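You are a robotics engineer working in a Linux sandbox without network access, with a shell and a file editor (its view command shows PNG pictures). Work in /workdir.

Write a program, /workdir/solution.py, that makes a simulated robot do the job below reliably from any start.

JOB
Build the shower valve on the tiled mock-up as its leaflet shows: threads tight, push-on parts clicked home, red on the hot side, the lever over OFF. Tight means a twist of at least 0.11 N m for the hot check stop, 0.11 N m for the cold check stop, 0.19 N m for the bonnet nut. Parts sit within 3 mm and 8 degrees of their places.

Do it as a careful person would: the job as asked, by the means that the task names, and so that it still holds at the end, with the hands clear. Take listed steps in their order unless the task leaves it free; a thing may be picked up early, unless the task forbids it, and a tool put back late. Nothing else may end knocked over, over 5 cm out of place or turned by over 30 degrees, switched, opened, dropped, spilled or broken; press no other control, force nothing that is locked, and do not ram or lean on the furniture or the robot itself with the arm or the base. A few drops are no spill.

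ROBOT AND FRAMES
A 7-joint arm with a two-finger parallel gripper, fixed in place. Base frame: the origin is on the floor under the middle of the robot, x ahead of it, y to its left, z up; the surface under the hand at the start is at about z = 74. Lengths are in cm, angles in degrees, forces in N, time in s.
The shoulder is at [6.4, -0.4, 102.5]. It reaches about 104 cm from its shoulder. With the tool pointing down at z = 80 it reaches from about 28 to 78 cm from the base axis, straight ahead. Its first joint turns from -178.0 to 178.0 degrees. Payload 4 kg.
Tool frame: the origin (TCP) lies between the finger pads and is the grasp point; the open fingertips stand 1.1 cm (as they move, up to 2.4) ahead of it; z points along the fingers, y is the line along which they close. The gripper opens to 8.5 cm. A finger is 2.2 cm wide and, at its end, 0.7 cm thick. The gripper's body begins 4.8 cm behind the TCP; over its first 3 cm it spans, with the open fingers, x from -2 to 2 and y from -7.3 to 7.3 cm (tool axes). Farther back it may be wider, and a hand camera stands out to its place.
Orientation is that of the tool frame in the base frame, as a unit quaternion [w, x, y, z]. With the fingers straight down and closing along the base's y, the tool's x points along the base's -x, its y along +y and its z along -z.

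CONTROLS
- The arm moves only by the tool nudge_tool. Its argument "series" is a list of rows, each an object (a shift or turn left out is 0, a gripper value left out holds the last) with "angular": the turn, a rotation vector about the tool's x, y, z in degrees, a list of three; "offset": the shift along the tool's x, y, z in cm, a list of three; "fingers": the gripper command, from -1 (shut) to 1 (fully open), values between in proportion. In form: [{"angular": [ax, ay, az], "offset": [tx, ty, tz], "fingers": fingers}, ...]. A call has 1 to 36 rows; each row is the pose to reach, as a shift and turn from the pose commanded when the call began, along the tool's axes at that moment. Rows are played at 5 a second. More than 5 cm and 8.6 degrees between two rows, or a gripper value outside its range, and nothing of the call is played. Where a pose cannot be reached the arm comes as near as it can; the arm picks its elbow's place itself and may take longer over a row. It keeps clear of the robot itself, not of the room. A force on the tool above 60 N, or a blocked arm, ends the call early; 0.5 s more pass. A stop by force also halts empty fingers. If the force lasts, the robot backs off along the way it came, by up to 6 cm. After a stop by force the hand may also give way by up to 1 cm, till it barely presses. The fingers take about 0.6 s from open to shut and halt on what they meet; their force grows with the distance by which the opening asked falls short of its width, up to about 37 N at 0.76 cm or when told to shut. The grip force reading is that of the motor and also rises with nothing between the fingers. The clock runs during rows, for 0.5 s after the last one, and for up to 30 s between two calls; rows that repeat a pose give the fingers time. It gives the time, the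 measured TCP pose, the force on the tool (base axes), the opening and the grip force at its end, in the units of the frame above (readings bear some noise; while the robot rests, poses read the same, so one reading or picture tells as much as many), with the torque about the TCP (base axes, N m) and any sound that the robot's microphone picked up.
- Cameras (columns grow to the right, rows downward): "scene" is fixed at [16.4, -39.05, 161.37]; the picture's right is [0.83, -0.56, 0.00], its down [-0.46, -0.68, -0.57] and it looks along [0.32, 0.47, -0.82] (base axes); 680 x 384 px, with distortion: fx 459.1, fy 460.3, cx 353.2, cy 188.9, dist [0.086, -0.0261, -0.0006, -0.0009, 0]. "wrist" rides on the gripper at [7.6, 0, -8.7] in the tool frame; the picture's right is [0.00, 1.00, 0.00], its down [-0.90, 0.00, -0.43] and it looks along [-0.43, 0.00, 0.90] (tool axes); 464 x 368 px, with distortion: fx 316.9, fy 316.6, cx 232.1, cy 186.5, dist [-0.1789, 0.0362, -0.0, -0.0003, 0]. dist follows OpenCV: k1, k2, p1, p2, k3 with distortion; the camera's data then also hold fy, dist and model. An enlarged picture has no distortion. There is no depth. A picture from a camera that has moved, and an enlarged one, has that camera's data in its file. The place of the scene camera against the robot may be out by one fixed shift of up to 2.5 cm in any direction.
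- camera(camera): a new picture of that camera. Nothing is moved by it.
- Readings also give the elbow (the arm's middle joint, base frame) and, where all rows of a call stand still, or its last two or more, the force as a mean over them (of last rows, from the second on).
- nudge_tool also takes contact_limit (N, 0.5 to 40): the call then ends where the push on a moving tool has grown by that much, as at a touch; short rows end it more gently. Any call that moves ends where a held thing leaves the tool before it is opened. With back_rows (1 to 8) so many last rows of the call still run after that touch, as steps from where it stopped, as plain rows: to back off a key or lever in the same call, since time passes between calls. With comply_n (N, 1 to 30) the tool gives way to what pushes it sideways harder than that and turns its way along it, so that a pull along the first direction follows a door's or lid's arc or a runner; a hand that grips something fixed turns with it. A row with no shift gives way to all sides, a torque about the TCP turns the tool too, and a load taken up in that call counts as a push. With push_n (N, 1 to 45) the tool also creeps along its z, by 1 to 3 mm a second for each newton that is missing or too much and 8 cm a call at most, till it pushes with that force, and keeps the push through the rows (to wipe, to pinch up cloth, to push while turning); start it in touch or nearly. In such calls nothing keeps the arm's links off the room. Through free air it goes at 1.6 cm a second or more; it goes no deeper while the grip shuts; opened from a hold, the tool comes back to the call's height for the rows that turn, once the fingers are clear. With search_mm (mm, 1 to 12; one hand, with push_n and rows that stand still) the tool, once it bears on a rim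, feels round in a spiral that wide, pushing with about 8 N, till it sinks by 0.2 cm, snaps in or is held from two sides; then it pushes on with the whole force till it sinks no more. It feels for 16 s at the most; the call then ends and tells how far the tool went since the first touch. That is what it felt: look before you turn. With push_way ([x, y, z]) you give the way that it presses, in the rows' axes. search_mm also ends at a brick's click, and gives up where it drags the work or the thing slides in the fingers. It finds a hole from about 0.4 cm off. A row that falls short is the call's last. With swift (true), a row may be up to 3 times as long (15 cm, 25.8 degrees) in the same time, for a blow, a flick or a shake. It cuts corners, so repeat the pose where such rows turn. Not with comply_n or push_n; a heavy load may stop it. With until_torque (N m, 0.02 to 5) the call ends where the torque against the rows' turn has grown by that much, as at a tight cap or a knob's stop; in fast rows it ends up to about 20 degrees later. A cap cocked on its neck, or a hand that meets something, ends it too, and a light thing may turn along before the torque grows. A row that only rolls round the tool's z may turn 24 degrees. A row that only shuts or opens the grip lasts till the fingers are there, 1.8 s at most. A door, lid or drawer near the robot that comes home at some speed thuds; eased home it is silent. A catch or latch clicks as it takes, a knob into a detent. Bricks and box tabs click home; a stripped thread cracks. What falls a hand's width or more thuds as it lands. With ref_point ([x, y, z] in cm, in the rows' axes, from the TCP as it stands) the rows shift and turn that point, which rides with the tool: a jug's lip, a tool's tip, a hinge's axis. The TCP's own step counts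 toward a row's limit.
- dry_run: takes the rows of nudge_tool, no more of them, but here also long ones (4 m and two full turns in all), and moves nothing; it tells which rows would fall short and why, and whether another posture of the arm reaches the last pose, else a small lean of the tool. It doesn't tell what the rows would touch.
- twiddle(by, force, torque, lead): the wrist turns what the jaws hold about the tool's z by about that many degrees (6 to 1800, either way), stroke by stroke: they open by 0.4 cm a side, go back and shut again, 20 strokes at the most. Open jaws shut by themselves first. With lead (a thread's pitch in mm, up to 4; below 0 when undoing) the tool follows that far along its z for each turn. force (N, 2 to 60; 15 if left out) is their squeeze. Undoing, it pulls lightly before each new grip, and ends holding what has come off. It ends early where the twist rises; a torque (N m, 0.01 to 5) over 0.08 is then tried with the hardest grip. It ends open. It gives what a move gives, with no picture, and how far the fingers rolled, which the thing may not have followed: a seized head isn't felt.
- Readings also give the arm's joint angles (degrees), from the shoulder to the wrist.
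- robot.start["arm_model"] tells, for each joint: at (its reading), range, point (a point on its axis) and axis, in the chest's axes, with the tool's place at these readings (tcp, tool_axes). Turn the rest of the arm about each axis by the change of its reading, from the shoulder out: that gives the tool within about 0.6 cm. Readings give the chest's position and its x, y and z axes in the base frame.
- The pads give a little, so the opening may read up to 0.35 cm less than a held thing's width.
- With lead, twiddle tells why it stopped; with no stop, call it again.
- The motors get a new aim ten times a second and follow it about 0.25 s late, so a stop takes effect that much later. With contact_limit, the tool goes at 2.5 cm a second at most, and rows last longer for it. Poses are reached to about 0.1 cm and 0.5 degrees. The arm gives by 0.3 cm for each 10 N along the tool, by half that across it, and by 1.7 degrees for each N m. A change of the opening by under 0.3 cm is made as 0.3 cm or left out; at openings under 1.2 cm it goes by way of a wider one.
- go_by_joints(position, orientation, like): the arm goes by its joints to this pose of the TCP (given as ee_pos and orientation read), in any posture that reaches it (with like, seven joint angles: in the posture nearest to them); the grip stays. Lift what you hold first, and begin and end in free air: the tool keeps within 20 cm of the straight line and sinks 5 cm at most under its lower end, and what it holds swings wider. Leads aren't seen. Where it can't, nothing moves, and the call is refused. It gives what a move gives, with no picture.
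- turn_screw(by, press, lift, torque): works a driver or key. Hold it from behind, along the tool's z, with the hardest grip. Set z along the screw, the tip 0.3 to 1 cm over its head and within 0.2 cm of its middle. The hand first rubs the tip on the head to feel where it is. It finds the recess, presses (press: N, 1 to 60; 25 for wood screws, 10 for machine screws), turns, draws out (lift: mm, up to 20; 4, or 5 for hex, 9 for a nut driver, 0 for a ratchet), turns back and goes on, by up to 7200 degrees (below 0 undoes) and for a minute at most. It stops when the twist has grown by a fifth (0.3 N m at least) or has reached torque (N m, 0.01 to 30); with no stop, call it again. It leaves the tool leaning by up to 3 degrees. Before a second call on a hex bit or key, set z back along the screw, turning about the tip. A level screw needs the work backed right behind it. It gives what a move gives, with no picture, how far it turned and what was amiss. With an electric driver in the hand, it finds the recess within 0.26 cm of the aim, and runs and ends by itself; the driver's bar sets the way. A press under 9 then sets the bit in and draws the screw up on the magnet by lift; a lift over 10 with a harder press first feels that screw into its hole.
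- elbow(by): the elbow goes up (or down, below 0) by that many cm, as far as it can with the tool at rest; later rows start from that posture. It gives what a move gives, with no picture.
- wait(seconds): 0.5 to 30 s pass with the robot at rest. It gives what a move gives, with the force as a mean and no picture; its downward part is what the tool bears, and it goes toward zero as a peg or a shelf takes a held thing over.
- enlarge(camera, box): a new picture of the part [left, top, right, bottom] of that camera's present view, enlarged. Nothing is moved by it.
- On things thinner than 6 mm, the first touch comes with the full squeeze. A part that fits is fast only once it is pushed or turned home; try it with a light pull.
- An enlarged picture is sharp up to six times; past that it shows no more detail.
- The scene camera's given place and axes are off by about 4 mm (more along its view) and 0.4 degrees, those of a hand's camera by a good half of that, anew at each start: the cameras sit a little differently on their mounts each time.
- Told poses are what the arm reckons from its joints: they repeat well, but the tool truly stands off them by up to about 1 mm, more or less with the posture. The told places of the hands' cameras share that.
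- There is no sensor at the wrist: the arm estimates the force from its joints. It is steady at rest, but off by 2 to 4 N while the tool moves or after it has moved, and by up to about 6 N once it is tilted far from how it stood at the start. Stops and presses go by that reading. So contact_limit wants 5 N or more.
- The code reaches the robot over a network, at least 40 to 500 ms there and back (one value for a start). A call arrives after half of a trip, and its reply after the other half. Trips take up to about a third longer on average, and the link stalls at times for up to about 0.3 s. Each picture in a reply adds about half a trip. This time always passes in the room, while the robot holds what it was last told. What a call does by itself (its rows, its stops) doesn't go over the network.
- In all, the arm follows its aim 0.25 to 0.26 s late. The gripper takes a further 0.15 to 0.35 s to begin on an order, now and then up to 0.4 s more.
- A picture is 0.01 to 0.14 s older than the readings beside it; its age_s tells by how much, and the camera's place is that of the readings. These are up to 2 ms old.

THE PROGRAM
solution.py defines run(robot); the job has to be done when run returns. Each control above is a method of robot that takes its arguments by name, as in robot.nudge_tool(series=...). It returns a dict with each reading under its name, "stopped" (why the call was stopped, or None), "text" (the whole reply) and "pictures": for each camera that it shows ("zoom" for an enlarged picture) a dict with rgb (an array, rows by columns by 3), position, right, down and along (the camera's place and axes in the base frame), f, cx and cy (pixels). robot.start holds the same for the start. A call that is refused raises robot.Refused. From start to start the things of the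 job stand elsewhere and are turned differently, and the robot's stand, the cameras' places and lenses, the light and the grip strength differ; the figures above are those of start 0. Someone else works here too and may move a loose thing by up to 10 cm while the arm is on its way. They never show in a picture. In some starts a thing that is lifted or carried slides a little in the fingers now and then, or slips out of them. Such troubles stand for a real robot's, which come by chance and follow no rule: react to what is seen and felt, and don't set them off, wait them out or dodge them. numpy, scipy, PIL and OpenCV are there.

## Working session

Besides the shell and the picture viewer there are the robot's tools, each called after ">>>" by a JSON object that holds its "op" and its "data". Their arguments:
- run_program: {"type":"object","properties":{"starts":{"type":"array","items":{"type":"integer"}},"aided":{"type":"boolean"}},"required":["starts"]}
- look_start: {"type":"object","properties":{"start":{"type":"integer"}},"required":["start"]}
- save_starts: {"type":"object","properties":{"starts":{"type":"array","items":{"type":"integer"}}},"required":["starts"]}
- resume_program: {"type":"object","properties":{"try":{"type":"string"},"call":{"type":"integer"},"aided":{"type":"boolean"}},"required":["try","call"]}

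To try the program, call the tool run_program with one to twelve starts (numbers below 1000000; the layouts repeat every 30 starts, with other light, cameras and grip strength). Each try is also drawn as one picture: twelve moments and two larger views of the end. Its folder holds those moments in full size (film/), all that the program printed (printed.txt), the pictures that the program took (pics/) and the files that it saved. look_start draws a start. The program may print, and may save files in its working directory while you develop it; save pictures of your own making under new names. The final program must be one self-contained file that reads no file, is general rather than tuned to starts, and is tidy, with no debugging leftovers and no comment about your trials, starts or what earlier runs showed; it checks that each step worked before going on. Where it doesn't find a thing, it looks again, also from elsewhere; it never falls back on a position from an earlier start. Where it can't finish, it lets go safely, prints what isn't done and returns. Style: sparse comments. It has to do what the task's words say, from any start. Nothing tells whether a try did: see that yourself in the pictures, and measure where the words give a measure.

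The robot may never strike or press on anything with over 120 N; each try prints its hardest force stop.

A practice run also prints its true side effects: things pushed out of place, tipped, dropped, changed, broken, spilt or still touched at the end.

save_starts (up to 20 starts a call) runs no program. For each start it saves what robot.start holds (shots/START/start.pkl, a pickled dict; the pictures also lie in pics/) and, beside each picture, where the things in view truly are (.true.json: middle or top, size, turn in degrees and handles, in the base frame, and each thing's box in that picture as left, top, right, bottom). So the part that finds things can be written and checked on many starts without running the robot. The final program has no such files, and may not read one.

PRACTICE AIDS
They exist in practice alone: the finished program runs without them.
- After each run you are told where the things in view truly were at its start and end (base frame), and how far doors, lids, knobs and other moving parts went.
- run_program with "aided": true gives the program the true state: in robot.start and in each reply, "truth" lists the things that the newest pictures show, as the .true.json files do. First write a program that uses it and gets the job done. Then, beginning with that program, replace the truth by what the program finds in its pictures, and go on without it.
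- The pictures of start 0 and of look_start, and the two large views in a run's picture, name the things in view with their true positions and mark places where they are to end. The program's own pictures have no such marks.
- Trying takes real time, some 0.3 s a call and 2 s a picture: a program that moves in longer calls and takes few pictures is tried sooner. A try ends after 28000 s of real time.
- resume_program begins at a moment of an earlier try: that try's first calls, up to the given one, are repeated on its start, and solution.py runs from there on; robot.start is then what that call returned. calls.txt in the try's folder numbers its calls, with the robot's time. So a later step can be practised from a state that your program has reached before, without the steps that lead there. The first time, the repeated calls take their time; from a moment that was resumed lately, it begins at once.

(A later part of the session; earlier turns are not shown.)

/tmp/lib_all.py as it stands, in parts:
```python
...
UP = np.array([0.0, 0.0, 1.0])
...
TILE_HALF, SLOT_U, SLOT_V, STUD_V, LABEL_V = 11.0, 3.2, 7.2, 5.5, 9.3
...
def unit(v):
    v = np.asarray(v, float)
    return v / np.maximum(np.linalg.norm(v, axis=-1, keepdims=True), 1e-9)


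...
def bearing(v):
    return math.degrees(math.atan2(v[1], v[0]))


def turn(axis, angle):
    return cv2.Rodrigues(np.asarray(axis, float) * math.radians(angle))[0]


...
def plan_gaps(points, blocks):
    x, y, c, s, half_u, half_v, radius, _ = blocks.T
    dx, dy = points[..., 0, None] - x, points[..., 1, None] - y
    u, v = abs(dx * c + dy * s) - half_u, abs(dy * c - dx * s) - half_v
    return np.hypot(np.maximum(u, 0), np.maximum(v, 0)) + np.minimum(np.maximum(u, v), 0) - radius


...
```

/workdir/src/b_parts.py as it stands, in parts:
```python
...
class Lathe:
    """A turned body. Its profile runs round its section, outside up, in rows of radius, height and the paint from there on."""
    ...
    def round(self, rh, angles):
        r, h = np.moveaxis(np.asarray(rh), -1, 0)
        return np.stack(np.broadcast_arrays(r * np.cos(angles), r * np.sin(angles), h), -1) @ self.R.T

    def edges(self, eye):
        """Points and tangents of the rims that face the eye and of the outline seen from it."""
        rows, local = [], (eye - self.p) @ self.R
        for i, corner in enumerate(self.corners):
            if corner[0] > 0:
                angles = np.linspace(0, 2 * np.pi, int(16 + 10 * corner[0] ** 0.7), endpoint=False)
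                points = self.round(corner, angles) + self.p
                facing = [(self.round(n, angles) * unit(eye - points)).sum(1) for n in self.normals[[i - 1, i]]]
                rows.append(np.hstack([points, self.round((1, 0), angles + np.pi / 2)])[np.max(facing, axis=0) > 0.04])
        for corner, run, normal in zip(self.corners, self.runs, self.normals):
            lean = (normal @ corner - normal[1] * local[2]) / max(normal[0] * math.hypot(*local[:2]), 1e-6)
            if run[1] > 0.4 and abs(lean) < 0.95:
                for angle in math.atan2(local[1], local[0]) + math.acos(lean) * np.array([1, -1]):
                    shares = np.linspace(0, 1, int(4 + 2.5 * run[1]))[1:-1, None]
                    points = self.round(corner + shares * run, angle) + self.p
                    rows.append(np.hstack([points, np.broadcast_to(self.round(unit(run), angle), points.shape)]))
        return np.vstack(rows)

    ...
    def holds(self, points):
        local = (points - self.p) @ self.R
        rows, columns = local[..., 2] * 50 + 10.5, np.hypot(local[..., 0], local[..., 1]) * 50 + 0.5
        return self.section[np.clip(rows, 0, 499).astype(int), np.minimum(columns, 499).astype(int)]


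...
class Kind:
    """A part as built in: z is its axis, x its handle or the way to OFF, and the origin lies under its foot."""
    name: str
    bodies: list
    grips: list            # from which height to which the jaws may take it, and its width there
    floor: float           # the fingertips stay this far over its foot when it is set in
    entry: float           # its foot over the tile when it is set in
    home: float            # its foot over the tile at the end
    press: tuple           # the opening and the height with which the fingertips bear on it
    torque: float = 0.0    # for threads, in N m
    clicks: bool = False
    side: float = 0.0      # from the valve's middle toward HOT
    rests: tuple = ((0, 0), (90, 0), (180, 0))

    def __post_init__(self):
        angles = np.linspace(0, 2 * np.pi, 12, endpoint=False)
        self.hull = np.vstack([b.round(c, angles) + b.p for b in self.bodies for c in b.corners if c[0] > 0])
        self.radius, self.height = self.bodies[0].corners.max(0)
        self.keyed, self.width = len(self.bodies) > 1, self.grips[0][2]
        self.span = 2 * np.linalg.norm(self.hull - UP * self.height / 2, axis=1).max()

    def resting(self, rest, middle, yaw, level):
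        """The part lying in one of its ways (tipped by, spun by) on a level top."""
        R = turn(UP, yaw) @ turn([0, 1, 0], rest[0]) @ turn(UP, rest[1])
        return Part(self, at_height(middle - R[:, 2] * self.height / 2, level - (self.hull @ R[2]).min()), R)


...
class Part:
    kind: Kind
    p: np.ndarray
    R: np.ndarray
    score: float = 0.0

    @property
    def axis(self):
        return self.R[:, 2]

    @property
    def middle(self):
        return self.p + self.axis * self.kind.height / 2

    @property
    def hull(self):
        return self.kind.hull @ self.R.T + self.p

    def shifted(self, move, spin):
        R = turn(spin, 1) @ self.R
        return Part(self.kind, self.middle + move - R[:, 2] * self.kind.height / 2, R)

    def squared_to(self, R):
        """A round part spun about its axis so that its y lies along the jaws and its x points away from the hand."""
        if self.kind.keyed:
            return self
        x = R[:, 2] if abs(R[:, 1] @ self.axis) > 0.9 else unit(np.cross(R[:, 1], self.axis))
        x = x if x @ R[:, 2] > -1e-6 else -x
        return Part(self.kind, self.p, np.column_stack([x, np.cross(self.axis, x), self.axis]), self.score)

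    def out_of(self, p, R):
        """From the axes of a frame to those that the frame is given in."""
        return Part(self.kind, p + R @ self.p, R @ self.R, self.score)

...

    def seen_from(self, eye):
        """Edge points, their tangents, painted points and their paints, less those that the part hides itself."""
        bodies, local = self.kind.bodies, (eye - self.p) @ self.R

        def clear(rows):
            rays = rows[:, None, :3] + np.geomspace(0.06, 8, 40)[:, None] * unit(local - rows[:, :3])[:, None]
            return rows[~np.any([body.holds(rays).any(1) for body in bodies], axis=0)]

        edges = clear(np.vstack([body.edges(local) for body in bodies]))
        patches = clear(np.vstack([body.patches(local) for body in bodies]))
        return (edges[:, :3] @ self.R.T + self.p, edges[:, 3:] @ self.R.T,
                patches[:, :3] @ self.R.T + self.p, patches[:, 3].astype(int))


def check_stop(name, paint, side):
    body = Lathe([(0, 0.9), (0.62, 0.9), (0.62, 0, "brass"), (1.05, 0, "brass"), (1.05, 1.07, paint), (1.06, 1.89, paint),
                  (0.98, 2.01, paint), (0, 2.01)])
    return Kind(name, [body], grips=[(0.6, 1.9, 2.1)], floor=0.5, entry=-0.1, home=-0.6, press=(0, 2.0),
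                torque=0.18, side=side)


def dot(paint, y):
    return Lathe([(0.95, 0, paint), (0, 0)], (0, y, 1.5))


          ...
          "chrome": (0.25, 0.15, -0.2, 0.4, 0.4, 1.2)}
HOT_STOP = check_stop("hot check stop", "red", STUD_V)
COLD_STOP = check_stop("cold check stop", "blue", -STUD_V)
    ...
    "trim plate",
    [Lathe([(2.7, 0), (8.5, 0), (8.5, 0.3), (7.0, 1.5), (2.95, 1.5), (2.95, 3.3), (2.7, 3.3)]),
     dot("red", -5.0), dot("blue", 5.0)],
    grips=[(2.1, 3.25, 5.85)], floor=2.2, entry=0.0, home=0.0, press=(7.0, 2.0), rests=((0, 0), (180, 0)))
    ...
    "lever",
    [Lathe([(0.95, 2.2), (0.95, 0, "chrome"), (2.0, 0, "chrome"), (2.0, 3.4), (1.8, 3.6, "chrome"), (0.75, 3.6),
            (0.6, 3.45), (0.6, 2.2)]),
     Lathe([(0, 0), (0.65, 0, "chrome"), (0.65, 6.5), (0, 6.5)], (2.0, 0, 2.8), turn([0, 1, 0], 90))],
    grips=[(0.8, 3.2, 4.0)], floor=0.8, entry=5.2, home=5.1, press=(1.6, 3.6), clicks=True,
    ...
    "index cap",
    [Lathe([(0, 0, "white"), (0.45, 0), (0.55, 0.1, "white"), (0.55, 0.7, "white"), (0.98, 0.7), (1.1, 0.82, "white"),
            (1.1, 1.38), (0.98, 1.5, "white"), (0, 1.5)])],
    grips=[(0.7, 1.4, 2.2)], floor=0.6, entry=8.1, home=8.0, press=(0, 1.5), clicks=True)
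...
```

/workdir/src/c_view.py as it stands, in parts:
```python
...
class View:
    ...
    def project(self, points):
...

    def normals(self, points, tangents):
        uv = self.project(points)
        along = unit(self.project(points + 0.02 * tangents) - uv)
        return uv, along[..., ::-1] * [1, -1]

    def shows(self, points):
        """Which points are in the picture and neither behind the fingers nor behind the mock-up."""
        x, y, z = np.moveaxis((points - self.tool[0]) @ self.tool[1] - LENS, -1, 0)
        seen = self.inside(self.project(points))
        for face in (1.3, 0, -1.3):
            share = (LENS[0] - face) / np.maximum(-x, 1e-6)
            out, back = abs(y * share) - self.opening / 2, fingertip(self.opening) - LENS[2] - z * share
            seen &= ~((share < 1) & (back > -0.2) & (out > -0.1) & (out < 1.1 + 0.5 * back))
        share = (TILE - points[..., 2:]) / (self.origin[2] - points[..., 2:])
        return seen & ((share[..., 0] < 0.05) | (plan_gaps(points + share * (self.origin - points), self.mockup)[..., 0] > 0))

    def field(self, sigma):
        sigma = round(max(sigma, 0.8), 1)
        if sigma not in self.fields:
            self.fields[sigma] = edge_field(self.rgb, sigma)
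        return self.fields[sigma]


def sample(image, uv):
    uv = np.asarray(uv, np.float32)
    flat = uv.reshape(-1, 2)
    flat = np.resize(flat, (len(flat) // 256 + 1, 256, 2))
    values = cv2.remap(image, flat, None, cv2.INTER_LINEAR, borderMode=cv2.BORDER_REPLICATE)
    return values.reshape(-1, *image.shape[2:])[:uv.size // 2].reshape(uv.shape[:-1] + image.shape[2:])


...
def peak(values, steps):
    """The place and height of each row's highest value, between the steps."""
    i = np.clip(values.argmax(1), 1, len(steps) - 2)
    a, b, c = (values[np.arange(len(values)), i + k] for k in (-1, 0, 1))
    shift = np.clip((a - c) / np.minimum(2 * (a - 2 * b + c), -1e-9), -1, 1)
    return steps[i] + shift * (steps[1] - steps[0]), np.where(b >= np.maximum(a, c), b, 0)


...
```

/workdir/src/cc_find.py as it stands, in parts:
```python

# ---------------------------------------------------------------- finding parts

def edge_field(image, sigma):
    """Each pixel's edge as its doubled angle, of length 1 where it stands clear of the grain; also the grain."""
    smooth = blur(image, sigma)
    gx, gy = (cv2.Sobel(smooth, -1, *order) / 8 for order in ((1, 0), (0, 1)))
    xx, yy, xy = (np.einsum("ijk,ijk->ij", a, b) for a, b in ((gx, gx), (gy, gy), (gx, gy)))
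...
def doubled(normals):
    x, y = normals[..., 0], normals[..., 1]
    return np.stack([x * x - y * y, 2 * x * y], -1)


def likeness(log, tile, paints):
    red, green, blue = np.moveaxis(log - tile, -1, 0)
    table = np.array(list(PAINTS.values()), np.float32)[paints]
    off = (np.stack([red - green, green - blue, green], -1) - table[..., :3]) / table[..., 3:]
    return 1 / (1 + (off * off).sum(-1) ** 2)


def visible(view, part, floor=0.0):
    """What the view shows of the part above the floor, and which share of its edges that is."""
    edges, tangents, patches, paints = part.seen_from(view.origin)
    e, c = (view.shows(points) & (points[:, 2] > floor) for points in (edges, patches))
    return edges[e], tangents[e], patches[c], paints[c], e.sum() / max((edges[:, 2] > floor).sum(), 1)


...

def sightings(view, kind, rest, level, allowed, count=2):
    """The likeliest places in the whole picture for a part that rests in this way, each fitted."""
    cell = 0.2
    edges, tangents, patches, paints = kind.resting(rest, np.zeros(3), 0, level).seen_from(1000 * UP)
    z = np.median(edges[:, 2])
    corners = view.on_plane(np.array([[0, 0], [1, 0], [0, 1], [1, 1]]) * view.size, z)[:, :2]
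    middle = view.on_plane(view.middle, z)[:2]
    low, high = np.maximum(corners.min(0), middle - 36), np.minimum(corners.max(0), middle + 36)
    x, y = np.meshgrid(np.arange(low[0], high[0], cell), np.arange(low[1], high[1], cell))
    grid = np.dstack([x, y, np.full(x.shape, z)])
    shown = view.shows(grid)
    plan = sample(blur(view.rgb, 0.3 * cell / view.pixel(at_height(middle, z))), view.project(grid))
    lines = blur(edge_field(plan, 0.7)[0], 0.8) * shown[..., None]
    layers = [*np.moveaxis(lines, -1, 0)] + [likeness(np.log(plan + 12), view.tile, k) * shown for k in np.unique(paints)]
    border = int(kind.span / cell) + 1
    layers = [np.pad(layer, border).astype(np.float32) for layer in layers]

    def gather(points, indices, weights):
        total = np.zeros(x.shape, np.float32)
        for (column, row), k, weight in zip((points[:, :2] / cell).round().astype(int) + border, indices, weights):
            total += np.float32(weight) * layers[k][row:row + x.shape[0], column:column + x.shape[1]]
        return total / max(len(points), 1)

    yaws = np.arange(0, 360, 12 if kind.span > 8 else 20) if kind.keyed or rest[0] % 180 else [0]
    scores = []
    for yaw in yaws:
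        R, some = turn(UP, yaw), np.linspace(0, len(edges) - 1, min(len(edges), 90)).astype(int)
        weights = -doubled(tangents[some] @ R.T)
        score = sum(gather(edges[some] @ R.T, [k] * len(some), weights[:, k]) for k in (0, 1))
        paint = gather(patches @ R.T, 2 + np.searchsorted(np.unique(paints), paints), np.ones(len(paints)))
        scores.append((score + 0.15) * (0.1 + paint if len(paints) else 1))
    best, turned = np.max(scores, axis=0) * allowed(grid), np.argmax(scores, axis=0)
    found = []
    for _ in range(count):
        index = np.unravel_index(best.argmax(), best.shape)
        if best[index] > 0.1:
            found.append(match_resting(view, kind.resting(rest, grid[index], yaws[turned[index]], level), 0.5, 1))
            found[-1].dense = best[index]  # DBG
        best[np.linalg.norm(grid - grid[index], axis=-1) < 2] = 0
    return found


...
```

```bash
cd /workdir && cp -r src /tmp/src_v1 && python3 - <<'E'
import re
s = open('src/b_parts.py').read()
s = s.replace('''        """Points and tangents of the rims that face the eye and of the outline seen from it."""
        rows, local = [], (eye - self.p) @ self.R
        for i, corner in enumerate(self.corners):
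            if corner[0] > 0:
                angles = np.linspace(0, 2 * np.pi, int(16 + 10 * corner[0] ** 0.7), endpoint=False)
                points = self.round(corner, angles) + self.p
                facing = [(self.round(n, angles) * unit(eye - points)).sum(1) for n in self.normals[[i - 1, i]]]
                rows.append(np.hstack([points, self.round((1, 0), angles + np.pi / 2)])[np.max(facing, axis=0) > 0.04])
''', '''        """Points on the rims that face the eye and on the outline seen from it, each with its piece of the edge."""
        rows, local = [], (eye - self.p) @ self.R
        for i, corner in enumerate(self.corners):
            if corner[0] > 0:
                angles = np.linspace(0, 2 * np.pi, int(16 + 10 * corner[0] ** 0.7), endpoint=False)
                points = self.round(corner, angles) + self.p
                facing = [(self.round(n, angles) * unit(eye - points)).sum(1) for n in self.normals[[i - 1, i]]]
                pieces = self.round((corner[0] * angles[1], 0), angles + np.pi / 2)
                rows.append(np.hstack([points, pieces])[np.max(facing, axis=0) > 0.04])
''')
s = s.replace('''np.broadcast_to(self.round(unit(run), angle), points.shape)''', '''np.broadcast_to(self.round(run / len(shares), angle), points.shape)''')
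s = s.replace('''    grips: list            # from which height to which the jaws may take it, and its width there
    floor: float           # the fingertips stay this far over its foot when it is set in
    entry: float           # its foot over the tile when it is set in
    home: float            # its foot over the tile at the end
    press: tuple           # the opening and the height with which the fingertips bear on it
''', '''    grips: tuple = ()      # from which height to which the jaws may take it, and its width there
    floor: float = 0.0     # the fingertips stay this far over its foot when it is set in
    entry: float = 0.0     # its foot over the tile when it is set in
    home: float = 0.0      # its foot over the tile at the end
    press: tuple = ()      # the opening and the height with which the fingertips bear on it
''')
s = s.replace('''        self.keyed, self.width = len(self.bodies) > 1, self.grips[0][2]
''', '''        self.keyed = len(self.bodies) > 1
''')
s = s.replace('''    score: float = 0.0

    @property
    def axis(self):''', '''    score: float = 0.0     # how well it agreed with the pictures, up to 1
    evidence: float = 0.0  # the same, summed along its edges

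    @property
    def axis(self):''')
s = s.replace("np.column_stack([x, np.cross(self.axis, x), self.axis]), self.score)", "np.column_stack([x, np.cross(self.axis, x), self.axis]))")
s = s.replace("return Part(self.kind, p + R @ self.p, R @ self.R, self.score)", "return replace(self, p=p + R @ self.p, R=R @ self.R)")
a = s.index('    def seen_from(self, eye):'); b = s.index('def check_stop')
s = s[:a] + '''    def hides(self, points, eye):
        local, steps = (points - self.p) @ self.R, np.arange(0.07, min(self.kind.span + 1, 10), 0.12)
        rays = local[:, None] + steps[:, None] * unit((eye - self.p) @ self.R - local)[:, None]
        return np.any([body.holds(rays).any(1) for body in self.kind.bodies], axis=0)

    def seen_from(self, eye, others=()):
        """Edge points, their pieces of edge, painted points and their paints, less those that it or the others hide."""
        def clear(rows):
            rows = np.vstack(rows)
            points = rows[:, :3] @ self.R.T + self.p
            free = ~np.any([part.hides(points, eye) for part in (self, *others)], axis=0)
            return points[free], rows[free, 3:]

        bodies, local = self.kind.bodies, (eye - self.p) @ self.R
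        edges, pieces = clear([body.edges(local) for body in bodies])
        patches, paints = clear([body.patches(local) for body in bodies])
        return edges, pieces @ self.R.T, patches, paints[:, 0].astype(int)


''' + s[b:]
s = s.replace("return Lathe([(0.95, 0, paint), (0, 0)], (0, y, 1.5))", "return Lathe([(0.95, 0, paint), (0, 0)], (0, y, 1.95))")
s = s.replace('''    [Lathe([(2.7, 0), (8.5, 0), (8.5, 0.3), (7.0, 1.5), (2.95, 1.5), (2.95, 3.3), (2.7, 3.3)]),
''', '''    [Lathe([(2.69, 1.4), (7.0, 1.4), (8.2, 0), (8.5, 0), (8.5, 0.8), (6.92, 1.92), (2.93, 1.92), (2.93, 3.3), (2.69, 3.3)]),
''')
s = s.replace('''    [Lathe([(0.95, 2.2), (0.95, 0, "chrome"), (2.0, 0, "chrome"), (2.0, 3.4), (1.8, 3.6, "chrome"), (0.75, 3.6),
            (0.6, 3.45), (0.6, 2.2)]),
     Lathe([(0, 0), (0.65, 0, "chrome"), (0.65, 6.5), (0, 6.5)], (2.0, 0, 2.8), turn([0, 1, 0], 90))],''', '''    [Lathe([(0.95, 2.2), (0.95, 0, "chrome"), (1.99, 0, "chrome"), (1.99, 3.25), (1.79, 3.6, "chrome"), (0.75, 3.6),
            (0.62, 3.45), (0.62, 2.2)]),
     Lathe([(0, 0), (0.62, 0, "chrome"), (0.62, 6.45), (0, 6.45)], (2.0, 0, 2.8), turn([0, 1, 0], 90))],''')
s = s.replace('''    [Lathe([(0, 0, "white"), (0.45, 0), (0.55, 0.1, "white"), (0.55, 0.7, "white"), (0.98, 0.7), (1.1, 0.82, "white"),
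            (1.1, 1.38), (0.98, 1.5, "white"), (0, 1.5)])],''', '''    [Lathe([(0, 0, "white"), (0.52, 0, "white"), (0.56, 0.68, "white"), (0.98, 0.68), (1.1, 0.8, "white"), (1.1, 1.39),
            (0.98, 1.51, "white"), (0, 1.51)])],''')
s = s.replace('''HOT_STOP = check_stop(''', '''VALVE = Kind("valve body", [Lathe([(0, 0), (2.6, 0), (2.6, 1.8), (2.1, 1.8), (2.1, 3.2), (1.8, 3.2), (1.8, 0.2), (0, 0.2)])],
             home=-2.0)
HOT_STOP = check_stop(''')
open('src/b_parts.py', 'w').write(s)

s = open('src/c_view.py').read()
s = s.replace('''    def normals(self, points, tangents):
        uv = self.project(points)
        along = unit(self.project(points + 0.02 * tangents) - uv)''', '''    def normals(self, points, pieces):
        uv = self.project(points)
        along = unit(self.project(points + 0.1 * pieces) - uv)''')
s = s.replace('''        return seen & ((share[..., 0] < 0.05) | (plan_gaps(points + share * (self.origin - points), self.mockup)[..., 0] > 0))
''', '''        u, v = abs(self.site.place(points + share * (self.origin - points)))
        return seen & ((share[..., 0] < 0.03) | (np.maximum(u, v) > TILE_HALF) | (u < SLOT_U) & (v < SLOT_V))
''')
open('src/c_view.py', 'w').write(s)

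s = open('src/cc_find.py').read()
a = s.index('def visible('); b = s.index('def sightings(')
s = s[:a] + '''def visible(view, part):
    """What the view shows of the part, and which share of its edges that is."""
    others = [other for other in view.site.built.values()
              if other.kind is not part.kind and np.linalg.norm(other.middle - part.middle) < 10]
    edges, pieces, patches, paints = part.seen_from(view.origin, others)
    e, c = view.shows(edges), view.shows(patches)
    return edges[e], pieces[e], patches[c], paints[c], e.sum() / max(len(e), 1)


def agreement(view, edges, pieces, patches, paints, sigma):
    """How well edges and paint agree with the picture; the points may be stacks of several poses."""
    uv, normals = view.normals(edges, pieces)
    lengths = np.linalg.norm(pieces, axis=-1)
    lines = ((sample(view.field(sigma)[0], uv) * doubled(normals)).sum(-1) * lengths).sum(-1) / np.maximum(lengths.sum(-1), 3)
    if len(paints) < 4:
        return lines
    paint = likeness(sample(view.log, view.project(patches)), view.site.tile, paints).mean(-1)
    return lines * np.minimum(0.2 + 1.2 * paint, 1)


def rated(views, part):
    scores, lengths = [], []
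    for view in views:
        *seen, share = visible(view, part)
        scores.append(agreement(view, *seen, 0.025 / view.pixel(part.middle)) * min(share / 0.75, 1))
        lengths.append(np.linalg.norm(seen[1], axis=1).sum() / max(min(share / 0.75, 1), 0.3) + 1e-6)
    score = float(np.average(scores, weights=lengths))
    return replace(part, score=score, evidence=(score - CHANCE) * sum(lengths))


def edge_offsets(view, part, ways, reach):
    """For each edge point: how the ways move it across its edge, how far off the edge is seen and how clearly."""
    edges, pieces, *_ = visible(view, part)
    pixel, steps = view.pixel(part.middle), np.linspace(-reach, reach, 33)
    _, smooth, grain = view.field(min(reach / 8, 0.04) / pixel)
    uv, normals = view.normals(edges, pieces)
    across = np.gradient(sample(smooth, uv[:, None] + steps[:, None] / pixel * normals[:, None]), steps / pixel, axis=1)
    slope = np.linalg.norm(across, axis=-1)
    crest = (slope >= np.roll(slope, 1, 1)) & (slope >= np.roll(slope, -1, 1)) & (abs(steps) < reach)
    merit = crest * slope / (slope + 2 * grain) * np.exp(-(steps / reach) ** 2 * 1.5)
    offsets, height = peak(slope * (abs(np.arange(33) - merit.argmax(1)[:, None]) <= 1), steps)
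    moves = [way[:3] + np.cross(np.radians(way[3:]), edges - part.middle) for way in ways]
    effect = np.column_stack([((view.project(edges + 0.01 * move) - uv) * normals).sum(1) for move in moves]) * pixel * 100
    return effect, offsets, height ** 2 / (height ** 2 + 4 * grain ** 2)


def pull_to_edges(views, part, ways):
    """Moves the part in these ways till its edges lie on those seen."""
    total, prior = np.zeros(len(ways)), 0.01
    for reach in np.geomspace(0.4, max(0.08, 1.5 * min(view.pixel(part.middle) for view in views)), 5):
        effect, offsets, trust = map(np.concatenate, zip(*(edge_offsets(view, part, ways, reach) for view in views)))
        step = np.zeros(len(ways))
        for _ in range(5):
            weights = trust / (1 + ((effect @ step - offsets) / (reach / 3)) ** 2)
            step = np.linalg.solve(effect.T * weights @ effect + prior * np.eye(len(ways)),
                                   effect.T @ (weights * offsets) - prior * total)
        total += step
        part = part.shifted(*np.split(step @ ways, 2))
    return rated(views, part)


def match(views, part, shifts, spins=(), starts=2):
    """The best fit of the part within these shifts and turns, each to either side."""
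    ways = np.array([[*shift, 0, 0, 0] for shift in shifts] + [[0, 0, 0, *spin] for spin in spins])
    spread = np.linalg.norm(ways / np.repeat([0.12, min(20 / part.kind.span, 5)], 3), axis=1)
    count = int(np.clip(np.prod(np.maximum(spread, 1)), 20, 3000))
    moves, spins = np.split((qmc.Halton(len(ways), seed=0).random(count) * 2 - 1) @ ways, 2, axis=1)
    turns = Rotation.from_rotvec(spins, degrees=True).as_matrix().transpose(0, 2, 1)

    def tried(points):
        return (points - part.middle) @ turns + (part.middle + moves)[:, None]

    merits, hulls, seeds = np.zeros(count), tried(part.hull[::5]), [part]
    for view in views:
        edges, pieces, patches, paints, _ = visible(view, part)
        merits += agreement(view, tried(edges), pieces @ turns, tried(patches), paints, 0.09 / view.pixel(part.middle))
    for _ in range(starts):
        best = merits.argmax()
        seeds.append(part.shifted(moves[best], spins[best]))
        merits[np.linalg.norm(hulls - hulls[best], axis=-1).mean(1) < 0.4] = -1
    return likeliest(pull_to_edges(views, seed, ways) for seed in seeds)


def likeliest(fits):
    return max(fits, key=lambda fit: fit.evidence if fit.evidence > 0 else fit.score - 1)


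def match_resting(views, part, reach, starts=2):
    turns = part.kind.keyed or abs(part.axis[2]) < 0.9
    return match(views, part, np.eye(3)[:2] * reach, [UP * min(20 * reach, 25)] * int(turns), starts)


def match_free(views, part, reach, lean):
    """A fit that does not count on the part resting on a level top; the first view gives its bearing."""
    sight = views[0].axes.T * np.array([[0.6], [0.6], [reach]])
    sight[2] = unit(part.middle - views[0].origin) * reach
    return match(views, part, sight, part.R.T[:2 + part.kind.keyed] * lean, starts=4)


''' + s[b:]
s = s.replace("edges, tangents, patches, paints = kind.resting(rest, np.zeros(3), 0, level).seen_from(1000 * UP)", "edges, pieces, patches, paints = kind.resting(rest, np.zeros(3), 0, level).seen_from(1000 * UP)")
s = s.replace("view.tile, k)", "view.site.tile, k)")
s = s.replace("weights = -doubled(tangents[some] @ R.T)", "weights = -doubled(unit(pieces[some]) @ R.T)")
s = s.replace("found.append(match_resting(view, kind", "found.append(match_resting([view], kind")
s = s.replace('''            found[-1].dense = best[index]  # DBG
''', '')
s = s.replace('''# ---------------------------------------------------------------- finding parts

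''', '''# ---------------------------------------------------------------- finding parts

CHANCE = 0.22  # the score that a wrong fit may get from the grain and from other things


''')
open('src/cc_find.py', 'w').write(s)
E
grep -n "kind.width\|\.width" src/e_site.py src/f_job.py | grep -v arm.width | head -20
```

```text
src/e_site.py:133:                limits += [(axes[:, 2], (low - high) / 2)] * (width < kind.width / 2)
src/e_site.py:182:                cost += strain(reach, grasp.p, grasp.R, np.vstack([hand_balls(grasp.opening), hand_balls(grasp.width)]), blocks)
src/e_site.py:186:                        known[key] = setting(reach, site, grasp.held, grasp.width, rest)[0]
src/f_job.py:268:        p, R, top = self.stand_over(kind, kind.width, TILE + kind.entry + kind.floor + 0.3)
```

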